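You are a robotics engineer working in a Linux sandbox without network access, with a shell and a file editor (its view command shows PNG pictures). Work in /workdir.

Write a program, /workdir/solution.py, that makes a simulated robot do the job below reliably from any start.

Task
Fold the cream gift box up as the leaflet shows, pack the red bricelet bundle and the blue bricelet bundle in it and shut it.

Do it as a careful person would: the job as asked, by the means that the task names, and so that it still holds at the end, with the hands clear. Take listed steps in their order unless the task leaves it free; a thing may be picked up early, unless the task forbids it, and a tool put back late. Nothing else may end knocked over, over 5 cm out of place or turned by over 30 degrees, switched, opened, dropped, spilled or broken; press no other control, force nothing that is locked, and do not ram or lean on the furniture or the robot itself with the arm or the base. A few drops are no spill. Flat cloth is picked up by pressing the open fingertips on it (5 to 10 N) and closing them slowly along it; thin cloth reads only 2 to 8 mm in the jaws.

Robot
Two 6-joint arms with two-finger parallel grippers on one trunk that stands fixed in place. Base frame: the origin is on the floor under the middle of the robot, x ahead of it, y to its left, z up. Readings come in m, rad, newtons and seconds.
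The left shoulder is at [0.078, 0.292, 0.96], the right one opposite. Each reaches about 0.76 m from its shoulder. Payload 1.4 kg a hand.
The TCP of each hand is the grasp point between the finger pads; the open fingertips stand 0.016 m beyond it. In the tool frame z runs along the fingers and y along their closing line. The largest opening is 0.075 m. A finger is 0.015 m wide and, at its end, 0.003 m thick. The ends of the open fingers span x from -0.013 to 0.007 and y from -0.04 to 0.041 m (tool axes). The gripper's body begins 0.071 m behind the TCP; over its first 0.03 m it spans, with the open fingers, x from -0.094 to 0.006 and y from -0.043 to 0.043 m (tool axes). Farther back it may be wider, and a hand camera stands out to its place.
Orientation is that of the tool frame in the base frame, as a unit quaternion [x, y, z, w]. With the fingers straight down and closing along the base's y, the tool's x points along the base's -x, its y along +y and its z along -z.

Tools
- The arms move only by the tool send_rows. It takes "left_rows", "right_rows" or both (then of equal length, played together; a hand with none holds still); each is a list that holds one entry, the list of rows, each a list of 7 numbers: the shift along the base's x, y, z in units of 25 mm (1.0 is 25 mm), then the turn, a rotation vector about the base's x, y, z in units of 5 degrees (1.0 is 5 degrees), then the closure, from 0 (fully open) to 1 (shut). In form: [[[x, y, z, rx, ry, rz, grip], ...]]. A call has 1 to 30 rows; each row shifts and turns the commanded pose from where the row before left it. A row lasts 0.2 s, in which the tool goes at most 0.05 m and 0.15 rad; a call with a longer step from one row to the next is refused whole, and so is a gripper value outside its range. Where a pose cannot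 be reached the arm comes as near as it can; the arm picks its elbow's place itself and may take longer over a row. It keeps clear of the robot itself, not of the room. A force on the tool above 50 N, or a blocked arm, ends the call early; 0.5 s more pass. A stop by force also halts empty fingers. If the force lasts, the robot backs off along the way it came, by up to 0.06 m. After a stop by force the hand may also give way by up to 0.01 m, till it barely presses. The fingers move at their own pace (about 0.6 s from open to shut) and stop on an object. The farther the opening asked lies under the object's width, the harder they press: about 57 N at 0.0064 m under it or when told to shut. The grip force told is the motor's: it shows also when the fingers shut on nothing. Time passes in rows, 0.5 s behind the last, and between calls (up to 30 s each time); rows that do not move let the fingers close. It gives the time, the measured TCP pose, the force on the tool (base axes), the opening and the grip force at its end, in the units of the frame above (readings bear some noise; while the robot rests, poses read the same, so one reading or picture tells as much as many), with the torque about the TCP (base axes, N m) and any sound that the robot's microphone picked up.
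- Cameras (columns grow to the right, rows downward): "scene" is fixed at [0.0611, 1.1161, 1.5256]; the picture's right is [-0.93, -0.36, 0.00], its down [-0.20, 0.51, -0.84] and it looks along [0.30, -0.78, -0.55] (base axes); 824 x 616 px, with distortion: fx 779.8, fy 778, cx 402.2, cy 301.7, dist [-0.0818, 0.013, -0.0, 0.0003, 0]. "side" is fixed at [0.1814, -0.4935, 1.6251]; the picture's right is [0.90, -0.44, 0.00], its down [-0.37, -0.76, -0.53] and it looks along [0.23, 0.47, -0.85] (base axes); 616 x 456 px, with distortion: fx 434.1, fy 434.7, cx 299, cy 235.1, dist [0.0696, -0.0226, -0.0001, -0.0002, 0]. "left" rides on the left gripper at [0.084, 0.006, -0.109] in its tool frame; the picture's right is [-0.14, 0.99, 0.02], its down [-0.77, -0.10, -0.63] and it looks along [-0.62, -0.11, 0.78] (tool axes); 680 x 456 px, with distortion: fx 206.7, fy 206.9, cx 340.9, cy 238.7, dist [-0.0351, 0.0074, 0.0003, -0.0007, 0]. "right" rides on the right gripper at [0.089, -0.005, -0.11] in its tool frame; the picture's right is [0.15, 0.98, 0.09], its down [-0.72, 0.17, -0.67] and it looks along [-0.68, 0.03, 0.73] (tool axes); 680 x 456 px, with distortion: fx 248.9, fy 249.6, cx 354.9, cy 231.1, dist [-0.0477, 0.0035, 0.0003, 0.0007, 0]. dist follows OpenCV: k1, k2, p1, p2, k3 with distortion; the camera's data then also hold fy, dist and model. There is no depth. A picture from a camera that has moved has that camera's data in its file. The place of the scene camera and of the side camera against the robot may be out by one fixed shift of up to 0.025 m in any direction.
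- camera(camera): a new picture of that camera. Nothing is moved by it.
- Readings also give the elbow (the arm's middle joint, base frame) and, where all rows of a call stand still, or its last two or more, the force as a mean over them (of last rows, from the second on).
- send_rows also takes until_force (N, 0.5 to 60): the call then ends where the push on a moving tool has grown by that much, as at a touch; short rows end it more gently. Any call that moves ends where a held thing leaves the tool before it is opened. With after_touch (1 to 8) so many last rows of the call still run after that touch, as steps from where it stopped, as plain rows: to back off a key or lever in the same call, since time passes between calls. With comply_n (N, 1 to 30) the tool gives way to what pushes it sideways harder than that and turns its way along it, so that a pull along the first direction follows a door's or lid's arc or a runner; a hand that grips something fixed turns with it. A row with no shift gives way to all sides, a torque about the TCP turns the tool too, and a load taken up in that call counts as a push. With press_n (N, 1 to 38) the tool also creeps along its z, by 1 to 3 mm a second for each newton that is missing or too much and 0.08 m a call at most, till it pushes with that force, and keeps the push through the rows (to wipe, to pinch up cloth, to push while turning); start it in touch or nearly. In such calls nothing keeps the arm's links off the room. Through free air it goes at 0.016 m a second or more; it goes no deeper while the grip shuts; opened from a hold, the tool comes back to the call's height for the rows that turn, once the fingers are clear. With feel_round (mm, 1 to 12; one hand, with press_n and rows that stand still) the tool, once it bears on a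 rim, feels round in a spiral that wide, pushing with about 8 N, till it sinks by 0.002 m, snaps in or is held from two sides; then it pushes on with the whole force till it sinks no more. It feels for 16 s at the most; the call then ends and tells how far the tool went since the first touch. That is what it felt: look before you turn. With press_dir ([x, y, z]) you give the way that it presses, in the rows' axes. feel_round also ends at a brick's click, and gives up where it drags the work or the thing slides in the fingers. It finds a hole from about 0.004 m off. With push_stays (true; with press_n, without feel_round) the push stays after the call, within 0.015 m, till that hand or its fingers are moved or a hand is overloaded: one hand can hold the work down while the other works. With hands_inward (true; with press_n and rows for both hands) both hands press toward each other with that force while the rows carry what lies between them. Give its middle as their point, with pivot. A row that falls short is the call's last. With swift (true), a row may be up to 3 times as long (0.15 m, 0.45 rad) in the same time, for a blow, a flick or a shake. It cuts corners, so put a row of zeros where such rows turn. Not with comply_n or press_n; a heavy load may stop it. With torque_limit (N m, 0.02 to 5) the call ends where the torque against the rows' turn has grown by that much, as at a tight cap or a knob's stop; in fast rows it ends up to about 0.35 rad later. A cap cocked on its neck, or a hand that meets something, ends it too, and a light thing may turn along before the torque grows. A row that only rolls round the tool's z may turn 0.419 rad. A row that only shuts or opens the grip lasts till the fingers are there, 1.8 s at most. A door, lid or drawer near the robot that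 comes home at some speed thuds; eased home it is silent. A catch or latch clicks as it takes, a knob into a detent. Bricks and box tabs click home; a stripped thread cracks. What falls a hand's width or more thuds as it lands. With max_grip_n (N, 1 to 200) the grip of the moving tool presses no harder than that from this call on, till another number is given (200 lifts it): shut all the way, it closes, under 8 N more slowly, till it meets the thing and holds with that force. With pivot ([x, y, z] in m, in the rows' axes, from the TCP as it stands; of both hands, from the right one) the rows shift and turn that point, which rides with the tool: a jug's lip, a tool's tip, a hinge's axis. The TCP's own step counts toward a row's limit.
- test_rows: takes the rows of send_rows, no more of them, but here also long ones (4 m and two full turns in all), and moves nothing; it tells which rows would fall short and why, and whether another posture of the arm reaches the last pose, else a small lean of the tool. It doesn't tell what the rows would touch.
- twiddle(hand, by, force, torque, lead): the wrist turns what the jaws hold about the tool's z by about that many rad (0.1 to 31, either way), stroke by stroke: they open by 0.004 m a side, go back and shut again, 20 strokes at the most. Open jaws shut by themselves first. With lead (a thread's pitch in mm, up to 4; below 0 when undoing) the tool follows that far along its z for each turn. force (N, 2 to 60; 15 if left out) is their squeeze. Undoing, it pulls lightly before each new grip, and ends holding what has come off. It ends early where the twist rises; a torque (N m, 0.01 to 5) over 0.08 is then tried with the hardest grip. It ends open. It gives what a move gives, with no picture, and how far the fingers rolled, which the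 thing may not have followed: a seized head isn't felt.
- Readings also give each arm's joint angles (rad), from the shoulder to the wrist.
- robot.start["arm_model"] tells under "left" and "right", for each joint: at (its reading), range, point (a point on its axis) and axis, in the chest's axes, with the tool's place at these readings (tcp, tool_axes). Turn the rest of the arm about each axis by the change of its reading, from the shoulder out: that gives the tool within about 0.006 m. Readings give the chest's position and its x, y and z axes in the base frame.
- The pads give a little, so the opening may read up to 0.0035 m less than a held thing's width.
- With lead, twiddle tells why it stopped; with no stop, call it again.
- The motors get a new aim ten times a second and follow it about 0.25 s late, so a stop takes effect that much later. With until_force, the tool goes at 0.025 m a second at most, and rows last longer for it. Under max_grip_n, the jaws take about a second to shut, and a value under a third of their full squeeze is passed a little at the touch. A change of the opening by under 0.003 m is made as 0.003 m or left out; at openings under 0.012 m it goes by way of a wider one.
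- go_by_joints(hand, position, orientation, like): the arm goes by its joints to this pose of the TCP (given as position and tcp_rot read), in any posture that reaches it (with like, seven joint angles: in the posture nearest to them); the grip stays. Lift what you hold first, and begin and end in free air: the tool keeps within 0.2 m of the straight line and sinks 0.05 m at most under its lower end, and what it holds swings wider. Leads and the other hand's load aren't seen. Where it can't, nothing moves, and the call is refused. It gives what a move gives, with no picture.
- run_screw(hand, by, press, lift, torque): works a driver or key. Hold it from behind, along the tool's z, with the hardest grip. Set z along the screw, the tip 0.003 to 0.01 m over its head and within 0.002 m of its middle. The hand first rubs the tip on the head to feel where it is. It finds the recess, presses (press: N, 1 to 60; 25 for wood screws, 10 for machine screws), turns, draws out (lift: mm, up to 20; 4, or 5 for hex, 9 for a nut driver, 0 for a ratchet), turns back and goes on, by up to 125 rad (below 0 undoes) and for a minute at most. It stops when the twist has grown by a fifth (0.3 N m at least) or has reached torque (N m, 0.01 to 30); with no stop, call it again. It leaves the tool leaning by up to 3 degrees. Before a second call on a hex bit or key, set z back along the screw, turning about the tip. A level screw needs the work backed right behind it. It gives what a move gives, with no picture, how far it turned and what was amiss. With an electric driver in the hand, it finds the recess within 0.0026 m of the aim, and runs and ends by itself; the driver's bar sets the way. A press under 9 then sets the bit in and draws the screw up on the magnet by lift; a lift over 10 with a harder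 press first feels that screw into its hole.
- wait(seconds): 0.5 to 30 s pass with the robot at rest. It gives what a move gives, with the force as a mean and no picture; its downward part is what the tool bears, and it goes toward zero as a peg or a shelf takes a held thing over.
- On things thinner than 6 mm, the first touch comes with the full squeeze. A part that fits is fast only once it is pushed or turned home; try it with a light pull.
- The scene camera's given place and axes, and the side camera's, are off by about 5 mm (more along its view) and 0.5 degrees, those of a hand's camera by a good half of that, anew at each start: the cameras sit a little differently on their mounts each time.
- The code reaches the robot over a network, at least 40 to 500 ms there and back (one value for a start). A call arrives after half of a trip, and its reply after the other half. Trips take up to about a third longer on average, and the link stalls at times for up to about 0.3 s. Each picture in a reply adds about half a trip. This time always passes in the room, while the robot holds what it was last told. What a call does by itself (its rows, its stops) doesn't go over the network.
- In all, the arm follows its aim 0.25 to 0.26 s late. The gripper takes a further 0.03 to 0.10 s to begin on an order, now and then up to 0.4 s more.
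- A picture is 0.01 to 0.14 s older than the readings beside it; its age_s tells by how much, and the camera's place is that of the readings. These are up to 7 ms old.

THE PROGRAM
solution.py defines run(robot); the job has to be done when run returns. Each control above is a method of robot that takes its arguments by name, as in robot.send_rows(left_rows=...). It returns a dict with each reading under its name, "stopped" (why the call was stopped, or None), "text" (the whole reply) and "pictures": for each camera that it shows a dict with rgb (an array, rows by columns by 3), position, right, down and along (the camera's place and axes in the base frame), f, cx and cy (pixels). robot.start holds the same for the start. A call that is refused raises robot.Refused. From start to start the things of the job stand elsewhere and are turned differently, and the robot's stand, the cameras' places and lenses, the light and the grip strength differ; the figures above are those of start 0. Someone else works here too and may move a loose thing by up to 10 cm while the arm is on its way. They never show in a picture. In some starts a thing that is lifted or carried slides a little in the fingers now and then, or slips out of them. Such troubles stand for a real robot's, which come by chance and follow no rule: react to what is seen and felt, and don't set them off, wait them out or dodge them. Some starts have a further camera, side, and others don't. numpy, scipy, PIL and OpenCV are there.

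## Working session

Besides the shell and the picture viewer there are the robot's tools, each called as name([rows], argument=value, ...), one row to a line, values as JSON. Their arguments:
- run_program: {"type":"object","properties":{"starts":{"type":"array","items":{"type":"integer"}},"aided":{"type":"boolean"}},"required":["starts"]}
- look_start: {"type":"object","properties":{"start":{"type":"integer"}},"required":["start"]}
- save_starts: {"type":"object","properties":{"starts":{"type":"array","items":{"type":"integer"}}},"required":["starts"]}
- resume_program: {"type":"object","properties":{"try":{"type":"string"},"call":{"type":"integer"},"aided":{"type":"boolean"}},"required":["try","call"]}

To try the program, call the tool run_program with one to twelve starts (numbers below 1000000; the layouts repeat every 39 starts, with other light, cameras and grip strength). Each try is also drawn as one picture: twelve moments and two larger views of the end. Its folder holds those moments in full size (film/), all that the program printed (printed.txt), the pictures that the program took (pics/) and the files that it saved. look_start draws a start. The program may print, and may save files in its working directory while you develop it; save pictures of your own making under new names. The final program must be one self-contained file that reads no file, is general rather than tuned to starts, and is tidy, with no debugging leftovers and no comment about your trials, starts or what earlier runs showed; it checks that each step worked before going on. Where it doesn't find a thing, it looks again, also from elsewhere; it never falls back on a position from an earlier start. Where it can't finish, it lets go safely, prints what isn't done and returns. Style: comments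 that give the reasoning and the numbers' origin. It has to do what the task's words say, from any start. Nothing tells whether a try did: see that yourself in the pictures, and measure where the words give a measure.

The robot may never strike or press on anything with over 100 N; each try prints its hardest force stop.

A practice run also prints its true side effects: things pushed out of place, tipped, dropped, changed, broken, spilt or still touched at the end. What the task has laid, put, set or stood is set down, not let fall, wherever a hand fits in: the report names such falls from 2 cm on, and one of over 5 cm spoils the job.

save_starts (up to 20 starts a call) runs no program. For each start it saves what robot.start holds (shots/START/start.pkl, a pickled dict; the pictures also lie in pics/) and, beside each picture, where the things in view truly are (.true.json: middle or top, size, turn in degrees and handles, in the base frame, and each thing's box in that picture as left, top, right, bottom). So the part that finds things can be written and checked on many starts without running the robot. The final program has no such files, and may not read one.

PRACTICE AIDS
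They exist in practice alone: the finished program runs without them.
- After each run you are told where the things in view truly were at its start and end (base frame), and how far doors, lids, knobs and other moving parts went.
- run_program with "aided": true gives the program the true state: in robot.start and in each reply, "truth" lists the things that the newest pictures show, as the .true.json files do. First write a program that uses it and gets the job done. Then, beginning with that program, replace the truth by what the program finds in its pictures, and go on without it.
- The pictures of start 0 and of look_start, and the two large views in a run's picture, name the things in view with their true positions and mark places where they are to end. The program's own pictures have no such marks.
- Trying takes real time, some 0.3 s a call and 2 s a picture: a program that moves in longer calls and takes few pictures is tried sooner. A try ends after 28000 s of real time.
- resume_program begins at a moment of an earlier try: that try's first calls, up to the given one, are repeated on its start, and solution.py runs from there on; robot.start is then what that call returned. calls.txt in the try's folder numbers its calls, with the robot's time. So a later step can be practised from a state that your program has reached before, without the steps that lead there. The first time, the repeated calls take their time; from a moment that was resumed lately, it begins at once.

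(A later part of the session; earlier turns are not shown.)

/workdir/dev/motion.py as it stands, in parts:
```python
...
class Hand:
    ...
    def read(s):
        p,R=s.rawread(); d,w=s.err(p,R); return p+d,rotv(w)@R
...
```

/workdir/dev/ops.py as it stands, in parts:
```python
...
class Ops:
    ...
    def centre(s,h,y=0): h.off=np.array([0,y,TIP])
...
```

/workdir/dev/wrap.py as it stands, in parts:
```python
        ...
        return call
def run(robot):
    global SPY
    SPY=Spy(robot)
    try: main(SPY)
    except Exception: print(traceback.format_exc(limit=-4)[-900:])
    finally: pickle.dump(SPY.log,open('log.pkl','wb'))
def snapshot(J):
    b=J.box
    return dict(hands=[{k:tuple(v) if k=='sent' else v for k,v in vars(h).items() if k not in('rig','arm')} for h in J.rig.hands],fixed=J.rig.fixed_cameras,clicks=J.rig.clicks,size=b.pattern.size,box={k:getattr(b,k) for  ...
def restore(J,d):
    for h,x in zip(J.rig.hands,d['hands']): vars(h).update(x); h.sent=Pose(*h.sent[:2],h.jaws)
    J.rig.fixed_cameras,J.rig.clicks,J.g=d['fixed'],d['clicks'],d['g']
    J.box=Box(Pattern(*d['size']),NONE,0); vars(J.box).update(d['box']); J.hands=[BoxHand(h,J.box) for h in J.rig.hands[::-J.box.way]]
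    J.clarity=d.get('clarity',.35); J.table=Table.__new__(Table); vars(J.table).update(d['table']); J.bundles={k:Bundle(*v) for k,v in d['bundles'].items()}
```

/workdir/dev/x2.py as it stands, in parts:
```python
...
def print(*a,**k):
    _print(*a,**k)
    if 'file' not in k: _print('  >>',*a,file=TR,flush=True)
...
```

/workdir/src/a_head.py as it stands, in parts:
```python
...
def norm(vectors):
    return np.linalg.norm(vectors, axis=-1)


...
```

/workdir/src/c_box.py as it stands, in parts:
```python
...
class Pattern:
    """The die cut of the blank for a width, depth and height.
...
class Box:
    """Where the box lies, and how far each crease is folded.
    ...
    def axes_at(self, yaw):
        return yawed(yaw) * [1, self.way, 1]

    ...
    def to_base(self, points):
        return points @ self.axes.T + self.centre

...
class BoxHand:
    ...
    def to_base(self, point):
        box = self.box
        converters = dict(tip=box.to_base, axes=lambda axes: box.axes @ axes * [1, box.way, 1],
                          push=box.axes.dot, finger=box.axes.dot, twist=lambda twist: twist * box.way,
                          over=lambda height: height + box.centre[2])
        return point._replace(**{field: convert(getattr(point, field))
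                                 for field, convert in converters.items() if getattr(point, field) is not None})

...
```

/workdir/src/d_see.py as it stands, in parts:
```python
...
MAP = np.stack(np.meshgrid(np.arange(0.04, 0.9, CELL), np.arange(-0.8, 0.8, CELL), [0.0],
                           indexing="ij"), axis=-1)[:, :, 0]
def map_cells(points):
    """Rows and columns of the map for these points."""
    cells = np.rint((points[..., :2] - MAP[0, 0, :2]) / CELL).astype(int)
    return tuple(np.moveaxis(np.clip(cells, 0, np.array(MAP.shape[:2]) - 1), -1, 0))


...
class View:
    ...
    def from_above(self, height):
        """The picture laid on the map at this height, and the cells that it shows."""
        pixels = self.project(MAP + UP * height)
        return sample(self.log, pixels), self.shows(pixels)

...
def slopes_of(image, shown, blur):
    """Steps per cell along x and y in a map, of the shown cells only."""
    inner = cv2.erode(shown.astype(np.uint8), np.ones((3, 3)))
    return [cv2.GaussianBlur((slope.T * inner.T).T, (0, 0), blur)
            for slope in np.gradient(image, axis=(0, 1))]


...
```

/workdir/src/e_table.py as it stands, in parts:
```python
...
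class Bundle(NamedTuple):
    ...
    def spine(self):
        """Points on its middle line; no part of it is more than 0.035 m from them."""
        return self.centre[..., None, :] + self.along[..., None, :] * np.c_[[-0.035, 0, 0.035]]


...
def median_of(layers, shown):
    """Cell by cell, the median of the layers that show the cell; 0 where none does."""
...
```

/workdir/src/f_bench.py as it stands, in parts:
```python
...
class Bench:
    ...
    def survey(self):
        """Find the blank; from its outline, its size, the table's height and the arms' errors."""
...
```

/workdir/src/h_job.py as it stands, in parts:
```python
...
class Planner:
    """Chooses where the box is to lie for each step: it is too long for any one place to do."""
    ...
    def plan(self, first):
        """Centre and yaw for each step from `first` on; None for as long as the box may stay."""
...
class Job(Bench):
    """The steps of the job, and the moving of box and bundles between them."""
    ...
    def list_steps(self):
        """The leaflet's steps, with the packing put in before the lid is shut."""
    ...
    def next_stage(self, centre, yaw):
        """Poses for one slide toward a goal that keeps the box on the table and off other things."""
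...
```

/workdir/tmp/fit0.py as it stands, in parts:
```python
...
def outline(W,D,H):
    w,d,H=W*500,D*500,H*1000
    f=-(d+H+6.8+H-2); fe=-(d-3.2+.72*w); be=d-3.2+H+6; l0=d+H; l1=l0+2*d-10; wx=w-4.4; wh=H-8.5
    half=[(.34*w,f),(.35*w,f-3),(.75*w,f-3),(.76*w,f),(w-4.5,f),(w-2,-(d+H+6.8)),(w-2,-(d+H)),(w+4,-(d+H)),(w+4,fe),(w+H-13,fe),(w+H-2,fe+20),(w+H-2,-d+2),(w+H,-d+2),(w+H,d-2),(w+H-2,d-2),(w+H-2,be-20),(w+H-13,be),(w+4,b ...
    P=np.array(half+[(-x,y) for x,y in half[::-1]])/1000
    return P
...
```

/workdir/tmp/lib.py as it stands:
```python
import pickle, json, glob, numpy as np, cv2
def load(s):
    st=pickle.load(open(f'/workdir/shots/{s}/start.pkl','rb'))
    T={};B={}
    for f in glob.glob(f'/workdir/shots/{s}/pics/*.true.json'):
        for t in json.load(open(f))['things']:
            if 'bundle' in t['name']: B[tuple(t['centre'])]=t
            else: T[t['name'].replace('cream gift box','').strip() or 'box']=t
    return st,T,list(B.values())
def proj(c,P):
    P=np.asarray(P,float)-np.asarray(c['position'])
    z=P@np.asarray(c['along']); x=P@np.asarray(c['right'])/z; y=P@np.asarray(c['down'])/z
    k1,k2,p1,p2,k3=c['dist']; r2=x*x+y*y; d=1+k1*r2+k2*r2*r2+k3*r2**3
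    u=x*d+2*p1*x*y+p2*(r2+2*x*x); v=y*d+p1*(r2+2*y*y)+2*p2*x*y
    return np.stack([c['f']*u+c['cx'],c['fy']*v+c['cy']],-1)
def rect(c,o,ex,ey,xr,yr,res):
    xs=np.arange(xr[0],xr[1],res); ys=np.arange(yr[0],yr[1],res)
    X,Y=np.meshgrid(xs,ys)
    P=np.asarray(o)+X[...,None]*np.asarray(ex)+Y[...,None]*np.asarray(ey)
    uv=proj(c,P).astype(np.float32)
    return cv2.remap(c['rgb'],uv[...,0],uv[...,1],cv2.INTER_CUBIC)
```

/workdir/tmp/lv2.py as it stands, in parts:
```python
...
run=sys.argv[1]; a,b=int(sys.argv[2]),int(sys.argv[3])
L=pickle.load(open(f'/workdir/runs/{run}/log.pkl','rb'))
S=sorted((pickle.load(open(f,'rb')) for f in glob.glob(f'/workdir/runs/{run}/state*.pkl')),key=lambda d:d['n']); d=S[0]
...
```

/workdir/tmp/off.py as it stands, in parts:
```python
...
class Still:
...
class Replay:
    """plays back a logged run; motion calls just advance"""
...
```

```bash
cd /workdir && cat tmp/off.py; cat tmp/t8.py; sed -n '/^class Box:/,$p' src/c_box.py
```

```text
"""offline helpers"""
import sys,glob,time,pickle,json; sys.path.insert(0,'/workdir/tmp')
from lib import load
for f in sorted(glob.glob('/workdir/src/[a-y]_*.py')): exec(compile(open(f).read(),f,'exec'))
np.set_printoptions(precision=1,suppress=True,linewidth=200)
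def truthpose(T):
    b=T['box']; c=np.array(b['centre'][:2]); k=next(k for k in('lid flap','lid','back wall','front wall') if k in T); v=(np.array(T[k]['centre'][:2])-c)*(-1 if k=='front wall' else 1)
    H=np.mean([2*np.linalg.norm(np.subtract(T[q]['centre'],T[q]['pivot'])) for q in('left side','right side','front wall','back wall') if q in T])
    return np.array([*c,b['foot_top_z'][0]]),np.degrees(np.arctan2(v[1],v[0]))-90,np.array([b['size'][0],b['size'][1],H])
class Still:
    def __init__(s,st): s.start=st
    def camera(s,camera): return s.start
class Replay:
    """plays back a logged run; motion calls just advance"""
    Refused=RuntimeError
    def __init__(s,run):
        s.dir=glob.glob(f'/workdir/runs/{run}')[0]; s.log=pickle.load(open(s.dir+'/log.pkl','rb')); s.start=s.log[0][2]; s.i=0
        s.cams=[i for i,e in enumerate(s.log) if e[0]=='camera']
        fs=sorted((f for f in glob.glob(s.dir+'/pics/*.png')),key=lambda f:int(f.split('/')[-1].split('_')[0])); s.files=dict(zip(s.cams,fs[-len(s.cams):]))
    def send_rows(s,**k):
        if s.i+1<len(s.log) and s.log[s.i+1][0]!='camera': s.i+=1
        return s.log[s.i][2]
    def camera(s,camera):
        s.i=next(i for i in s.cams if i>s.i); r=dict(s.log[s.i][2]); r['pictures']={camera:dict(r['pictures'][camera],rgb=cv2.imread(s.files[s.i])[...,::-1])}; return r
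# offline logistics with perfect execution
exec(open('/workdir/tmp/off.py').read())
class TB: pass
OUT=[]
def NOTE(t,*v):
    if t=='aside': OUT.append(f'A{v[1]:.0f}')
class Sim(Job):
    def look(s,*a): pass
    def slide(s,c,y): s.box.centre,s.box.yaw=c[-1],y[-1]; OUT.append('s')
    def pick(s,c):
        b=s.bundles[c]; h=s.nearer_hand(b.centre); st=s.gripping(h,b)[0]
        if st>1.2: OUT.append(f'RAKE{st:.1f}')
        return h,b
    def carry(s,c,h,b,g): s.bundles[c]=g
for s in [int(a) for a in sys.argv[1:]] or range(39):
    st,T,_=load(s); o,yaw,size,inside,free,B=pickle.load(open(f'lay{s}.pkl','rb')); OUT.clear()
    j=Sim(Still(st)); j.box=Box(Pattern(*size),o,yaw); j.hands=[BoxHand(h,j.box) for h in j.rig.hands[::-j.box.way]]
    j.table=TB(); j.table.inside,j.table.free,j.table.height=inside,free,o[2]
    j.bundles={c:Bundle(np.array([*b['centre'][:2],o[2]]),yawed(b['yaw'])@AHEAD) for c,b in zip(COLOURS,B)}
    S=j.list_steps(); P=Planner(j,S); F=j.box.folds
    try:
      for i,x in enumerate(S):
        j.make_ready(P,i); OUT.append('.,;!'[min(3,int(P.cost(x,j.box.centre[None],np.array([j.box.yaw]))[0]*2))])
        if i<6: F[list(x.creases[0])[0]]=90
        if i==7: F.update(front=90,rim=80,inner=100)
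        if i in(12,13): c=COLOURS[i-12]; j.pick(c); del j.bundles[c]
    except Setback as e: OUT.append(str(e))
    print(s,''.join(OUT),end=' | ')
class Box:
    """Where the box lies, and how far each crease is folded.

    The blank is symmetric, so x may always point away from the robot: with the lid to the
    robot's right (`way` is -1) the box frame is the mirror image of the one with it to the left.
    """

    def __init__(self, pattern, centre, yaw):
        self.pattern, self.centre = pattern, centre
        self.width, self.depth, self.height = pattern.size
        self.way = 1 if cos(yaw) > 0 else -1
        self.yaw = wrapped(yaw, 180)
        self.folds = dict.fromkeys(pattern.panels, 0.0)
        self.stations = {name: [weights @ panel.corners for weights in edge_stations(panel.corners, 0.008)]
                         for name, panel in pattern.panels.items()}

    def axes_at(self, yaw):
        return yawed(yaw) * [1, self.way, 1]

    @property
    def axes(self):
        return self.axes_at(self.yaw)

    @property
    def lid_angle(self):
        """0 while the lid lies open on the table, 180 when it is shut."""
        return self.folds["back"] + self.folds["lid"]

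    def to_base(self, points):
        return points @ self.axes.T + self.centre

    def from_base(self, points):
        return (points - self.centre) @ self.axes

    def frames(self, folds):
        """Turn and shift of each panel from the flat; any fold may be an array of angles."""
        frames = {None: (np.eye(3)[None], NONE[None, None])}
        for name, panel in self.pattern.panels.items():
            turn, shift = frames[panel.parent]
            own = tipped(np.outer(folds[name], panel.out)) @ turn
            frames[name] = own, shift + panel.hinge[None] @ (turn - own)
        del frames[None]
        return frames

    def edges(self, frames):
        """Points on all edges and creases, and their directions, in the box frame."""
        count = max(len(turn) for turn, _ in frames.values())
        stack = np.zeros((count, 1, 1))
        points = [stack + self.stations[name][0] @ turn + shift for name, (turn, shift) in frames.items()]
        directions = [stack + self.stations[name][1] @ turn for name, (turn, _) in frames.items()]
        return np.hstack(points), np.hstack(directions)

    def footprint(self):
        """Points on the table under the box's edges, in the box frame."""
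        return level(self.edges(self.frames(self.folds))[0][0, ::2])

    def in_sight(self, frames, points, eye):
        """Which of these points no panel hides from the eye."""
        seen = np.ones(points.shape[:-1], bool)
        for name, (turn, shift) in frames.items():
            corners = self.pattern.panels[name].corners
            flat, flat_eye = ((place - shift) @ turn.swapaxes(1, 2) - UP * CARD / 2
                              for place in (points, eye))
            behind = flat[..., 2] * np.sign(flat_eye[..., 2]) < -0.8 * CARD
            flat, ray = flat[behind], (flat_eye - flat)[behind]
            crossing = flat - ray * flat[:, 2:] / ray[:, 2:]
            inward = np.cross(UP, np.roll(corners, -1, axis=0) - corners)
            seen[behind] &= np.any(crossing @ inward.T < dot(corners, inward), axis=1)
        return seen


class BoxHand:
    """A hand, led in the frame of the box."""

    def __init__(self, hand, box):
        self.hand, self.box = hand, box

    @property
    def tip(self):
        return self.box.from_base(self.hand.tip)

    @property
    def aim(self):
        return self.box.from_base(self.hand.aim)

    def to_base(self, point):
        box = self.box
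        converters = dict(tip=box.to_base, axes=lambda axes: box.axes @ axes * [1, box.way, 1],
                          push=box.axes.dot, finger=box.axes.dot, twist=lambda twist: twist * box.way,
                          over=lambda height: height + box.centre[2])
        return point._replace(**{field: convert(getattr(point, field))
                                 for field, convert in converters.items() if getattr(point, field) is not None})

    def move(self, *way, **options):
        self.hand.move(*map(self.to_base, way), **options)
```

```bash
cd /workdir && cat > tmp/st.py <<'E'
# load a saved state offline:  J,P = state(run,i)
exec(open('/workdir/tmp/off.py').read())
exec(open('/workdir/dev/wrap.py').read().split('def run(robot)')[0]); w=open('/workdir/dev/wrap.py').read(); exec(w[w.index('def snapshot'):])
def NOTE(*a): pass
def state(run,i,plan=True):
    d=pickle.load(open(f'/workdir/runs/{run}/state{i}.pkl','rb')); L=pickle.load(open(f'/workdir/runs/{run}/log.pkl','rb'))
    J=Job(Still(L[0][2])); restore(J,d); return J,(Planner(J,J.list_steps()) if plan else None)
def mapimg(J,poses=()):
    t=J.table; im=np.zeros(MAP.shape[:2]+(3,),np.uint8); im[t.inside>0]=(90,120,150); im[t.free<=0]=(0,0,200)
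    def poly(p,c): cv2.polylines(im,[np.column_stack(map_cells(p)[::-1]).astype(np.int32)],True,c,1)
    poly(J.box.to_base(J.box.pattern.outline),(255,255,255))
    for c,y in poses: poly(J.box.pattern.outline@J.box.axes_at(y).T+c,(0,255,0))
    for b in J.bundles.values(): poly(b.spine(),(255,100,0))
    return im[::-1,::-1]
E
cat > tmp/a.py <<'E'
exec(open('/workdir/tmp/st.py').read())
ims=[]
for run,i in(('089_start3',0),('089_start3',1),('089_start19',2),('089_start37',0)):
    J,P=state(run,i); pl=P.plan(i); print(run,J.box.centre*1000,J.box.yaw,[(tuple((c[:2]*1000).round()),y) for c,y in pl[:3]]); ims.append(mapimg(J,pl[:1]))
    if i: c,y,_=J.next_stage(*pl[0]); print('  stage',c[-1]*1000,y[-1])
cv2.imwrite('/workdir/tmp/m.png',np.vstack([np.hstack(ims[:2]),np.hstack(ims[2:])])); print(ims[0].shape)
E
python3 tmp/a.py; grep -n "look" runs/089_start19/trace.txt | sed -n 10,22p | cut -c1-70
```

```text
089_start3 [282.1 -43.3 744.2] -9.36898199206712 [((np.float64(396.0), np.float64(-140.0)), np.float64(5.0)), ((np.float64(396.0), np.float64(-140.0)), np.float64(5.0)), ((np.float64(396.0), np.float64(-140.0)), np.float64(5.0))]
089_start3 [378.7 -58.6 744.2] -9.909092662003765 [((np.float64(396.0), np.float64(-160.0)), np.float64(0.0)), ((np.float64(396.0), np.float64(-160.0)), np.float64(0.0)), ((np.float64(396.0), np.float64(-160.0)), np.float64(0.0))]
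  stage [366.1 -78.6 744.2] -9.909092662003765
089_start19 [386.1  78.3 740.3] 9.185914493387536 [((np.float64(396.0), np.float64(160.0)), np.float64(0.0)), ((np.float64(396.0), np.float64(160.0)), np.float64(0.0)), ((np.float64(396.0), np.float64(160.0)), np.float64(0.0))]
  stage [395.9  80.  740.3] 0.0
089_start37 [ 495.2 -175.8  732.9] -22.161554053648615 [((np.float64(473.0), np.float64(60.0)), np.float64(10.0)), ((np.float64(386.0), np.float64(-160.0)), np.float64(5.0)), ((np.float64(386.0), np.float64(-160.0)), np.float64(5.0))]
(215, 400, 3)
28:#257 look q0.38 394,79,3 |  | d1,-1,-0
29:#268 look q0.38 394,78,3 |  | d1,-2,-0
30:#279 look q0.38 394,78,3 |  | d1,-2,-1
31:#290 look q0.38 394,78,3 |  | d1,-2,-0
32:#301 look q0.38 394,78,3 |  | d1,-1,-0
33:#312 look q0.38 394,79,3 |  | d1,-1,-0
34:#323 look q0.38 394,79,3 |  | d1,0,-0
35:#334 look q0.38 394,79,3 |  | d1,0,-0
36:#345 look q0.38 394,79,3 |  | d1,-1,-0
37:#356 look q0.38 394,79,3 |  | d1,0,-0
38:#367 look q0.38 394,79,3 |  | d1,0,-0
40:#376 look q0.38 393,79,3 fBE~-45 |  | d2,-1,-0
41:#387 look q0.38 394,79,3 |  | d1,0,-0
```

View /workdir/tmp/m.png

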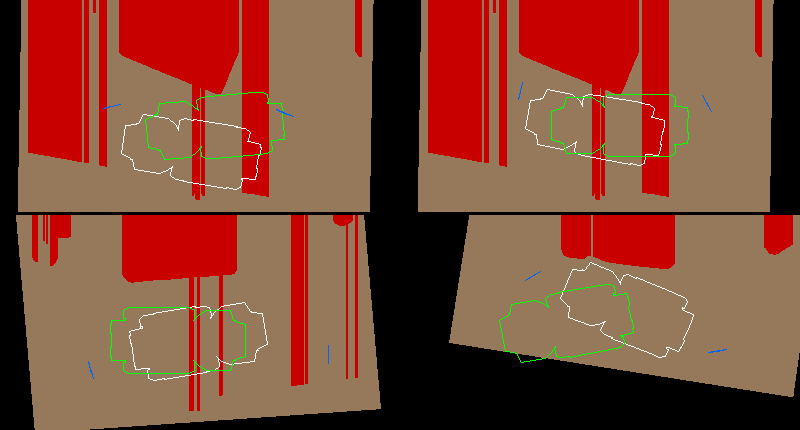

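```bash
cd /workdir && sed -n 1,110p src/d_see.py; ls tmp/*.py | tr '\n' ' '; ls -d runs/* | awk -F_ '{print $2}' | sort | uniq -c | sort -k2 | awk '{printf "%s:%s ",$2,$1}'; df -h /workdir | tail -1
```

```text
# --------------------------------------------------------------------------------------
# Pictures
# --------------------------------------------------------------------------------------

CELL = 0.004
# The part of the room that the arms reach, as a map with rows along x and columns along y.
MAP = np.stack(np.meshgrid(np.arange(0.04, 0.9, CELL), np.arange(-0.8, 0.8, CELL), [0.0],
                           indexing="ij"), axis=-1)[:, :, 0]


def map_cells(points):
    """Rows and columns of the map for these points."""
    cells = np.rint((points[..., :2] - MAP[0, 0, :2]) / CELL).astype(int)
    return tuple(np.moveaxis(np.clip(cells, 0, np.array(MAP.shape[:2]) - 1), -1, 0))


def sample(image, pixels):
    """The image's values at these pixel positions; 0 outside it."""
    grid = pixels.reshape(len(pixels), -1, 2).astype(np.float32)
    values = cv2.remap(image, grid, None, cv2.INTER_LINEAR)
    return values.reshape(pixels.shape[:-1] + image.shape[2:])


class View:
    """A picture, freed of distortion, with the place of its camera."""

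    def __init__(self, rig, name):
        self.name = name
        reply = rig.robot.camera(camera=name)
        rig.reply = {**rig.reply, **reply}
        picture = reply["pictures"][name]
        self.focus = np.array([picture["f"], picture.get("fy", picture["f"])])
        self.middle = np.array([picture["cx"], picture["cy"]])
        lens = np.vstack([np.c_[np.diag(self.focus), self.middle], UP])
        distortion = np.array(picture.get("dist", np.zeros(5)), float)
        rgb = np.ascontiguousarray(picture["rgb"], np.uint8)
        self.rgb = cv2.undistort(rgb, lens, distortion)
        # On a log scale a step between two things is the same in any light.
        self.log = np.log(self.rgb + np.float32(12))
        self.origin = np.array(picture["position"], float)
        self.axes = Rotation.from_matrix(
            np.column_stack([picture[key] for key in ("right", "down", "along")])).as_matrix()
        self.hand = next((hand for hand in rig.hands if hand.name == name), None)
        if self.hand:
            tcp, axes = self.reading = self.hand.reading()
            self.on_tool = (self.origin - tcp) @ axes, axes.T @ self.axes
            self.place()
        elif name in rig.fixed_cameras:
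            self.origin, self.axes = rig.fixed_cameras[name]
        self.clear = self.clear_of(np.vstack([hand.balls() for hand in rig.hands]))
        self.clear *= cv2.undistort(np.ones_like(self.clear), lens, distortion)

    def place(self):
        """Put a hand's camera where it truly was, by what is known of the arm's errors."""
        tcp, axes = self.hand.corrected(*self.reading)
        self.origin = tcp + axes @ (self.on_tool[0] + self.hand.mount[:3])
        self.axes = axes @ from_rotvec(self.hand.mount[3:]) @ self.on_tool[1]

    def clear_of(self, balls):
        """1 for each pixel that looks past all the balls and the shoulder plate, else 0."""
        rows, columns = self.rgb.shape[:2]
        pixels = np.stack(np.meshgrid(np.arange(1.5, columns, 4), np.arange(1.5, rows, 4)), -1)
        offsets, radii = balls[:, :3] - self.origin, balls[:, 3]
        outside = norm(offsets) > radii + 0.025  # not the camera's own housing
        grazing = np.sqrt(norm(offsets[outside])**2 - radii[outside]**2)
        rays = self.rays(pixels)
        clear = np.all(rays @ offsets[outside].T < grazing, axis=-1)
        enter, leave = np.sort((SHOULDER_PLATE[:, None, None] - self.origin) / (rays + 1e-12), axis=0)
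        clear &= np.maximum(enter.max(axis=-1), 0) > leave.min(axis=-1)
        return cv2.resize(clear.astype(np.float32), (columns, rows))

    def rays(self, pixels):
        slopes = (pixels - self.middle) / self.focus
        return unit(slopes @ self.axes[:, :2].T + self.axes[:, 2])

    def project(self, points):
        local = (points - self.origin) @ self.axes
        return local[..., :2] / np.maximum(local[..., 2:], 1e-3) * self.focus + self.middle

    def shows(self, pixels):
        return sample(self.clear, pixels) > 0.99

    def from_above(self, height):
        """The picture laid on the map at this height, and the cells that it shows."""
        pixels = self.project(MAP + UP * height)
        return sample(self.log, pixels), self.shows(pixels)

    def crossings(self, points, directions):
        """Pixels of points on edges, and the unit steps in the picture across these edges."""
        pixels = self.project(points)
        along = unit(self.project(points + directions * 0.001) - pixels)
        return pixels, along[..., ::-1] * [-1, 1]

    def edge_field(self, blur):
        """For each pixel, how clear an edge runs there (0 to 1), at twice the angle of its step.

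        Doubling the angle makes light-to-dark and dark-to-light alike: the shade on a wall
        may be either.
        """
        along_x, along_y = (cv2.Sobel(self.log, cv2.CV_32F, *order, scale=1 / 8)
                            for order in ((1, 0), (0, 1)))
        xx, yy, xy = (cv2.GaussianBlur(dot(a, b), (0, 0), 0.7)
                      for a, b in ((along_x, along_x), (along_y, along_y), (along_x, along_y)))
        # Grain and wood figure make steps of some 2 % a pixel, edges of 10 % and more.
        field = np.dstack([xx - yy, 2 * xy]) / (xx + yy + 0.08**2)[..., None]
        return cv2.GaussianBlur(field, (0, 0), blur)

    def edge_evidence(self, field, points, directions):
        """How well the picture bears out an edge at each point, and whether it shows the point."""
        pixels, across = self.crossings(points, directions)
tmp/a.py tmp/col.py tmp/ed.py tmp/err.py tmp/err2.py tmp/fit0.py tmp/fr.py tmp/jump.py tmp/lag.py tmp/lg.py tmp/lg2.py tmp/lib.py tmp/lint.py tmp/looks.py tmp/lv.py tmp/lv2.py tmp/mont.py tmp/off.py tmp/ov.py tmp/p1.py tmp/st.py tmp/stiff.py tmp/sum.py tmp/t1.py tmp/t2.py tmp/t3.py tmp/t4.py tmp/t5.py tmp/t6.py tmp/t7.py tmp/t8.py start0:2 start1:5 start10:9 start17:1 start19:1 start2:5 start24:2 start3:2 start33:2 start37:1 start4:1 start7:1 start9:68 /dev/vda        252G  3.6G   78G   5% /
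```

```bash
cd /workdir && python3 - <<'E'
import cv2,glob,numpy as np
ims=[]
for s in(3,19,37,24):
    f=sorted(glob.glob(f'runs/089_start{s}/pics/*scene.png'))[1]; ims.append(cv2.resize(cv2.imread(f),(618,462)))
cv2.imwrite('tmp/m.png',np.vstack([np.hstack(ims[:2]),np.hstack(ims[2:])]))
E
```

```text
(no output)
```

View /workdir/tmp/m.png

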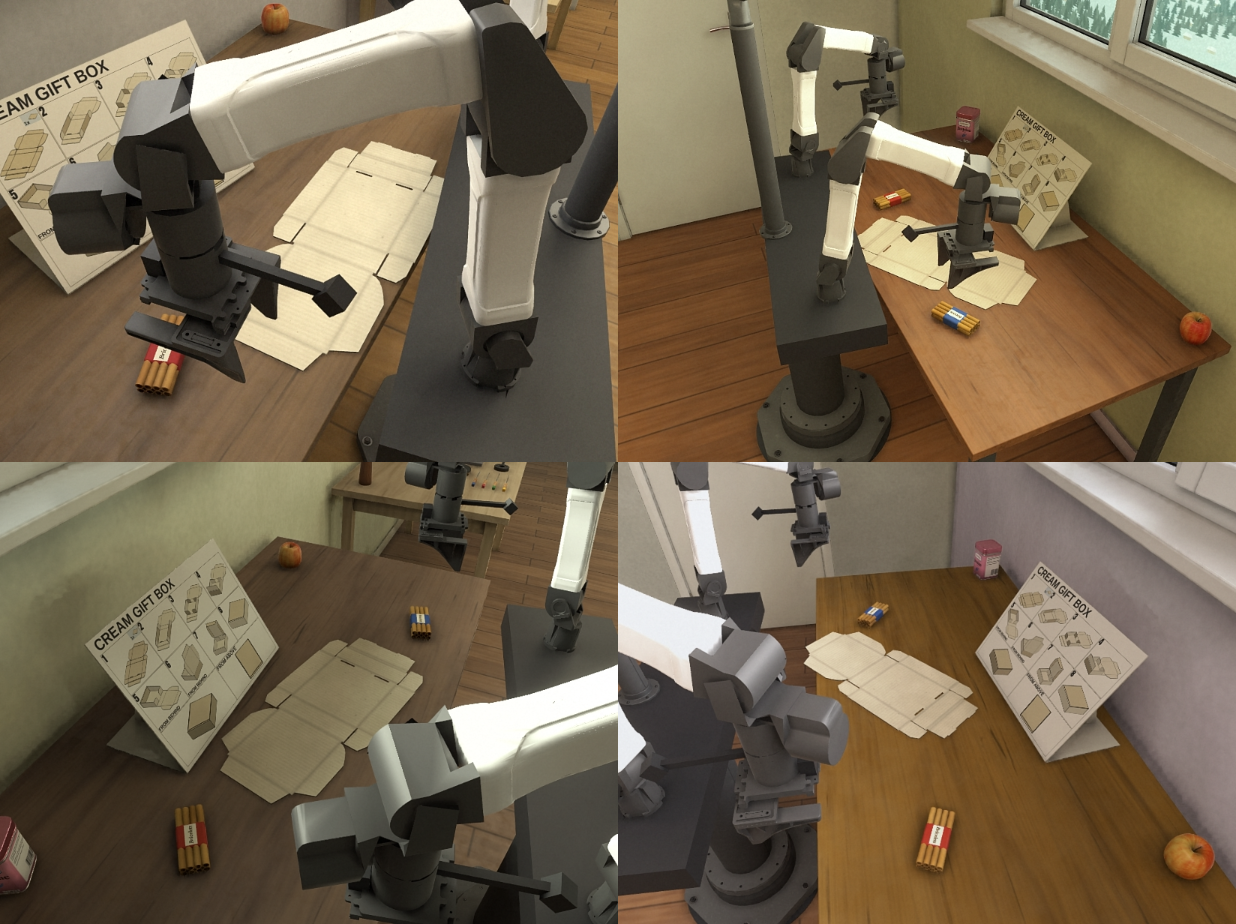

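```bash
cd /workdir && cat > tmp/sv.py <<'E'
# replay surveys offline and cache the table's inputs: python3 tmp/sv.py run...
exec(open('/workdir/tmp/off.py').read())
import os
def NOTE(*a): pass
class Done(Exception): pass
for run in sys.argv[1:]:
  for d in sorted(glob.glob(f'/workdir/runs/{run}*')):
    name=d.split('/')[-1]; s=name.split('start')[1]
    def Table(views,box,places):
        a=[v.from_above(box.centre[2]) for v in views]
        pickle.dump(([(i.astype(np.float16),m) for i,m in a],box.pattern.size,box.centre,box.yaw,box.way,places),open(f'/workdir/tmp/tab{s}.pkl','wb')); raise Done
    try: Job(Replay(name)).survey()
    except Done: print(name,'ok',end='; ')
    except Exception as e: print(name,repr(e))
E
for s in 0 1 2 9 10 17 33; do ls -d runs/*_start$s | tr '\n' ' ' | cut -c1-200; echo; done; time python3 tmp/sv.py 089
```

```text
runs/003_start0 runs/080_start0 

runs/080_start1 runs/085_start1 runs/086_start1 runs/087_start1 runs/088_start1 

runs/080_start2 runs/081_start2 runs/082_start2 runs/083_start2 runs/084_start2 

runs/004_start9 runs/005_start9 runs/006_start9 runs/014_start9 runs/015_start9 runs/016_start9 runs/017_start9 runs/018_start9 runs/019_start9 runs/020_start9 runs/021_start9 runs/022_start9 runs/023

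runs/006_start10 runs/007_start10 runs/008_start10 runs/009_start10 runs/010_start10 runs/011_start10 runs/012_start10 runs/013_start10 runs/041_start10 

runs/066_start17 

runs/006_start33 runs/041_start33 

089_start19 ok; 089_start24 ok; 089_start3 ok; 089_start37 ok; 089_start4 ok; 089_start7 ok; 
real	2m4.196s
user	2m3.487s
sys	0m1.445s
```

```bash
cd /workdir && python3 tmp/sv.py 080 066_start17; cat > tmp/a.py <<'E'
exec(open('/workdir/tmp/off.py').read())
class V:
    def __init__(s,i,m): s.r=i.astype(np.float32),m
    def from_above(s,h): return s.r
rows=[]
for s in sys.argv[1:]:
    a,size,c,yaw,way,places=pickle.load(open(f'/workdir/tmp/tab{s}.pkl','rb')); box=Box(Pattern(*size),c,yaw); box.way=way
    views=[V(*x) for x in a]; images,shown=zip(*(v.r for v in views))
    med=(np.exp(median_of(images,shown))-12).clip(0,255).astype(np.uint8)[...,::-1]
    sl=norm(median_of([np.dstack(slopes_of(i,o,1.5)) for i,o in zip(images,shown)],shown)); g=np.dstack([(sl*1500).clip(0,255).astype(np.uint8)]*3)
    t=Table(views,box,places); g[abs(t.inside)<.003]=(0,255,0); g[(t.free>0)&(t.free<.005)]=(0,0,255)
    rows.append(np.hstack([med[::-1,::-1],g[::-1,::-1]]))
if len(rows)%2: rows.append(rows[0]*0)
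cv2.imwrite('/workdir/tmp/m.png',np.hstack([np.vstack(rows[:len(rows)//2]),np.vstack(rows[len(rows)//2:])]))
E
python3 tmp/a.py 0 1 2 3 4 7 17 19 24 37
```

```text
080_start0 ok; 080_start1 ok; 080_start2 ok; 080_start3 ok; 066_start17 ok; 
```

View /workdir/tmp/m.png

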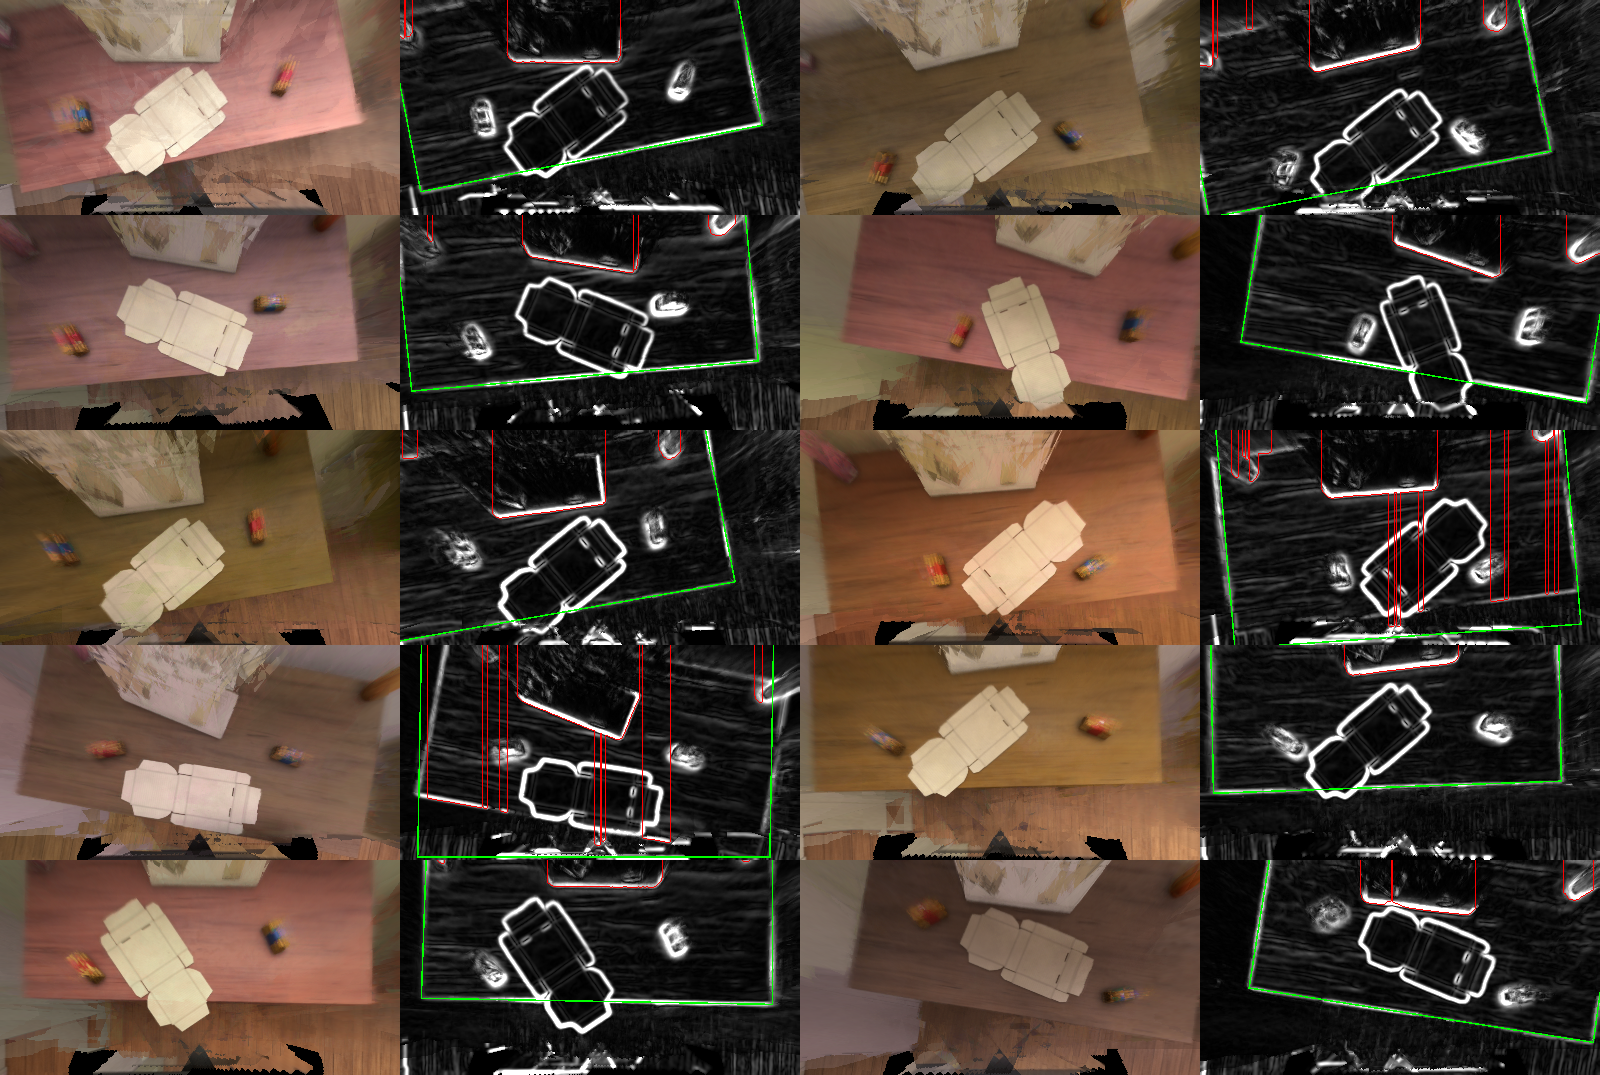

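```bash
cd /workdir && python3 - <<'E'
exec(open('/workdir/tmp/ed.py').read())
print(open('/workdir/tmp/ed.py').read())
E
sed -n 1,12p runs/089_start37/trace.txt | cut -c1-120;  python3 tmp/lv2.py 089_start37 84 112 | cut -c1-170; grep scoop runs/089_start{24,4,7,19,3}/trace.txt | cut -c1-110
```

```text
def sub(f,a,b,n=1):
    f='/workdir/'+f; s=open(f).read(); assert s.count(a)>=1,(f,a); assert n!=1 or s.count(a)==1,(f,a,s.count(a)); open(f,'w').write(s.replace(a,b))
def between(f,a,b,new):
    """replace from the start of a up to (not including) b"""
    f='/workdir/'+f; s=open(f).read(); assert s.count(a)==1,(f,a,s.count(a)); i=s.index(a); j=s.index(b,i+len(a)) if b else len(s); open(f,'w').write(s[:i]+new+s[j:])

#72 survey 167,172,47 169,173 13,-1,-4 2,1,0 |  | d0,0,0 | -5,-349,171 -96,437,153
== 0 the near side wall up #72
#83 look q0.38 476,46,6 |  | d1,-1,-0
#99 scoop 2.59 130 -1.7 6.5 |  | d-17,-1,-0 | -5,19,91 18,20,-11
#104 scoop 0.829 136 0.382 -1.5 |  | d-33,1,-0 | -55,5,28 6,23,-9
#109 scoop 0.848 137 0.664 -1.5 |  | d-33,1,-0 | -54,5,28 5,23,-9
  >> the near side wall up: the finger slips off the panel's edge
#120 look q0.37 442,45,6 nW~0 nFE~0 nBE~0 |  | d-1,0,-0
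#131 look q0.39 469,63,8 |  | d0,0,0
#147 scoop 2.62 131 -1.16 5.7 |  | d-18,2,0 | -3,18,92 15,22,-12
#152 scoop 0.888 134 0.701 -1.5 |  | d-34,3,0 | -54,5,31 3,26,-10
#157 scoop 0.876 135 0.967 -1.5 |  | d-34,3,0 | -55,4,30 3,25,-10
#84 t200 box 0,0,0 |r -78,-12,20 -145,-13,12 w67 F1,0,2 |l -20,213,140 w0 F5,-1,0 |  
#85 t204 box 0,0,0 |r -78,-12,20 -144,-13,13 w67 F1,1,2 |l 48,20,16 w0 F-3,2,1 |  
#86 t208 box 0,0,0 |r -78,-12,20 -144,-13,13 w67 F0,-1,2 |l 42,24,-11 w0 F4,-3,26 |  
#87 t211 box 0,0,0 |r -77,-13,5 -144,-14,-2 w67 F-2,-3,9 |l 41,24,-11 w0 F3,0,24 |  
#88 t215 box 0,0,0 |r -59,-12,7 -126,-13,-1 w68 F-14,-3,3 |l 37,22,-11 w0 F2,1,26 |  
#89 t216 box 0,0,0 |r -58,-12,8 -125,-12,0 w68 F-12,-2,-2 |l 37,21,-11 w0 F7,0,24 |  
#90 t217 box 0,0,0 |r -57,-12,9 -124,-12,2 w68 F-10,-1,-3 |l 36,20,-11 w0 F10,0,25 |  
#91 t218 box 0,0,0 |r -56,-12,10 -124,-12,2 w68 F-13,-1,-4 |l 35,21,-13 w0 F6,1,25 |  
#92 t220 box 0,0,0 |r -56,-12,10 -124,-12,2 w68 F-13,-2,-4 |l 35,20,-13 w0 F8,2,25 |  
#93 t221 box 0,0,0 |r -56,-12,11 -123,-12,3 w68 F-15,-4,-4 |l 34,20,-14 w0 F6,1,25 | ls=3 
#94 t222 box 0,0,0 |r -56,-12,13 -123,-12,5 w68 F-13,-2,-4 |l 34,20,-14 w0 F6,2,24 | ls=5 
#95 t223 box 0,0,0 |r -55,-12,16 -123,-12,8 w68 F-12,-1,-5 |l 34,20,-14 w0 F7,1,25 | ls=8 
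#96 t225 box 0,0,0 |r -55,-12,17 -123,-12,9 w68 F-11,-1,-4 |l 34,20,-14 w0 F7,1,25 | ls=10 
#97 t226 box 0,0,0 |r -55,-13,19 -122,-12,11 w68 F-13,-1,-5 |l 34,20,-14 w0 F6,2,24 | ls=12 
#98 t227 box 0,0,0 |r -54,-12,20 -122,-12,12 w68 F-16,-3,-6 |l 34,20,-14 w0 F6,2,25 |  
#99 t228 box -18,1,0 |r 70,13,125 13,20,91 w67 F1,1,1 |l 35,21,-11 w0 F8,1,27 | ls=0 
#100 t231 box -34,2,0 |r 87,17,106 20,17,98 w67 F-2,-1,-1 |l 44,26,-9 w0 F0,0,27 |  
#101 t234 box -34,2,0 |r -45,-15,17 -112,-15,10 w67 F1,0,2 |l 44,26,-9 w0 F1,0,27 |  
#102 t236 box -34,2,0 |r -46,-16,7 -113,-16,0 w67 F-4,-3,11 |l 44,26,-9 w0 F-1,0,26 |  
#103 t240 box -34,2,0 |r 31,0,37 -33,2,16 w67 F-1,0,0 |l 40,23,-9 w0 F4,1,26 |  
#104 t242 box -34,2,0 |r 41,1,51 -22,4,28 w67 F-1,0,-3 |l 39,22,-9 w0 F8,-1,26 |  
#105 t244 box -34,2,0 |r 36,2,38 -31,2,31 w67 F8,5,-2 |l 43,26,-10 w0 F3,-1,27 |  
#106 t247 box -34,2,0 |r -45,-13,18 -111,-14,11 w67 F1,-1,2 |l 43,26,-10 w0 F3,-1,27 |  
#107 t249 box -34,2,0 |r -44,-14,7 -111,-14,1 w67 F-3,-3,9 |l 43,26,-10 w0 F3,-1,26 |  
#108 t253 box -34,2,0 |r 32,-1,38 -32,1,17 w67 F-3,-2,0 |l 40,22,-9 w0 F5,0,26 |  
#109 t254 box -34,2,0 |r 42,2,51 -21,4,28 w67 F-1,0,-4 |l 39,22,-9 w0 F3,1,26 |  
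#110 t257 box -34,2,0 |r 35,2,36 -31,2,30 w67 F9,5,-1 |l 44,26,-9 w0 F2,-1,28 |  
#111 t259 box -34,2,0 |r -44,-14,18 -111,-14,11 w67 F1,0,1 |l 44,26,-9 w0 F0,0,27 |  
#112 t262 box -34,2,0 |r -44,-14,17 -111,-14,11 w67 F0,-1,-1 |l 45,22,1 w0 F-12,3,4 |  
runs/089_start24/trace.txt:#121 scoop 1.73 130 -1.23 7.3 | nW=50 | d0,-1,0 | -23,-10,59 27,27,-12
runs/089_start24/trace.txt:#126 scoop 0.246 83.9 -1.09 -1.5 | nW=74 | d0,-1,0 | -75,-8,10 30,27,-9
runs/089_start24/trace.txt:#131 scoop 0.264 89.1 -1.12 -1.5 |  | d0,-1,0 | -74,-9,11 29,27,-11
runs/089_start24/trace.txt:#224 scoop 0.87 48.8 -1.77 7.3 | fW=43 | d1,2,-0 | 100,-11,28 -36,28,-8
runs/089_start4/trace.txt:#131 scoop 1.74 131 -1.28 6.5 | nW=15 | d1,-3,0 | -26,-6,68 38,23,-13
runs/089_start4/trace.txt:#145 scoop 0.666 67.7 -1.73 0.9 | nW=66 | d1,-3,0 | -100,-12,31 38,23,-12
runs/089_start4/trace.txt:#227 scoop 0.931 47.8 -3.71 4.9 | fW=45 | d2,-1,0 | 119,-10,33 -49,22,-6
runs/089_start7/trace.txt:#117 scoop 0.938 51.3 -1.9 4.9 | nW=46 | d3,-1,0 | -109,-14,35 32,25,-15
runs/089_start7/trace.txt:#164 scoop 0.953 48.8 -4.46 5.7 | fW=46 | d4,-2,1 | 112,-9,31 -49,27,-12
runs/089_start7/trace.txt:#342 scoop 0.938 51.7 -1.95 6.5 | nG=44 | d3,2,0 t6 | 25,227,-13 -100,257,28
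runs/089_start7/trace.txt:#388 scoop 0.841 59.6 -2.72 5.7 | fG=51 | d2,3,0 | -41,224,-10 93,255,27
runs/089_start19/trace.txt:#137 scoop 0.941 49.8 -2.07 4.9 | nW=45 | d1,-1,0 | -113,-11,33 38,19,-11
runs/089_start19/trace.txt:#188 scoop 0.903 47 -4.35 6.5 | fW=42 | d2,-4,-1 | 113,-10,28 -51,25,-6
runs/089_start3/trace.txt:#550 scoop 0.938 47.7 -0.591 3.3 | nW=43 | d0,-1,-0 | -107,-9,33 30,22,-9
```

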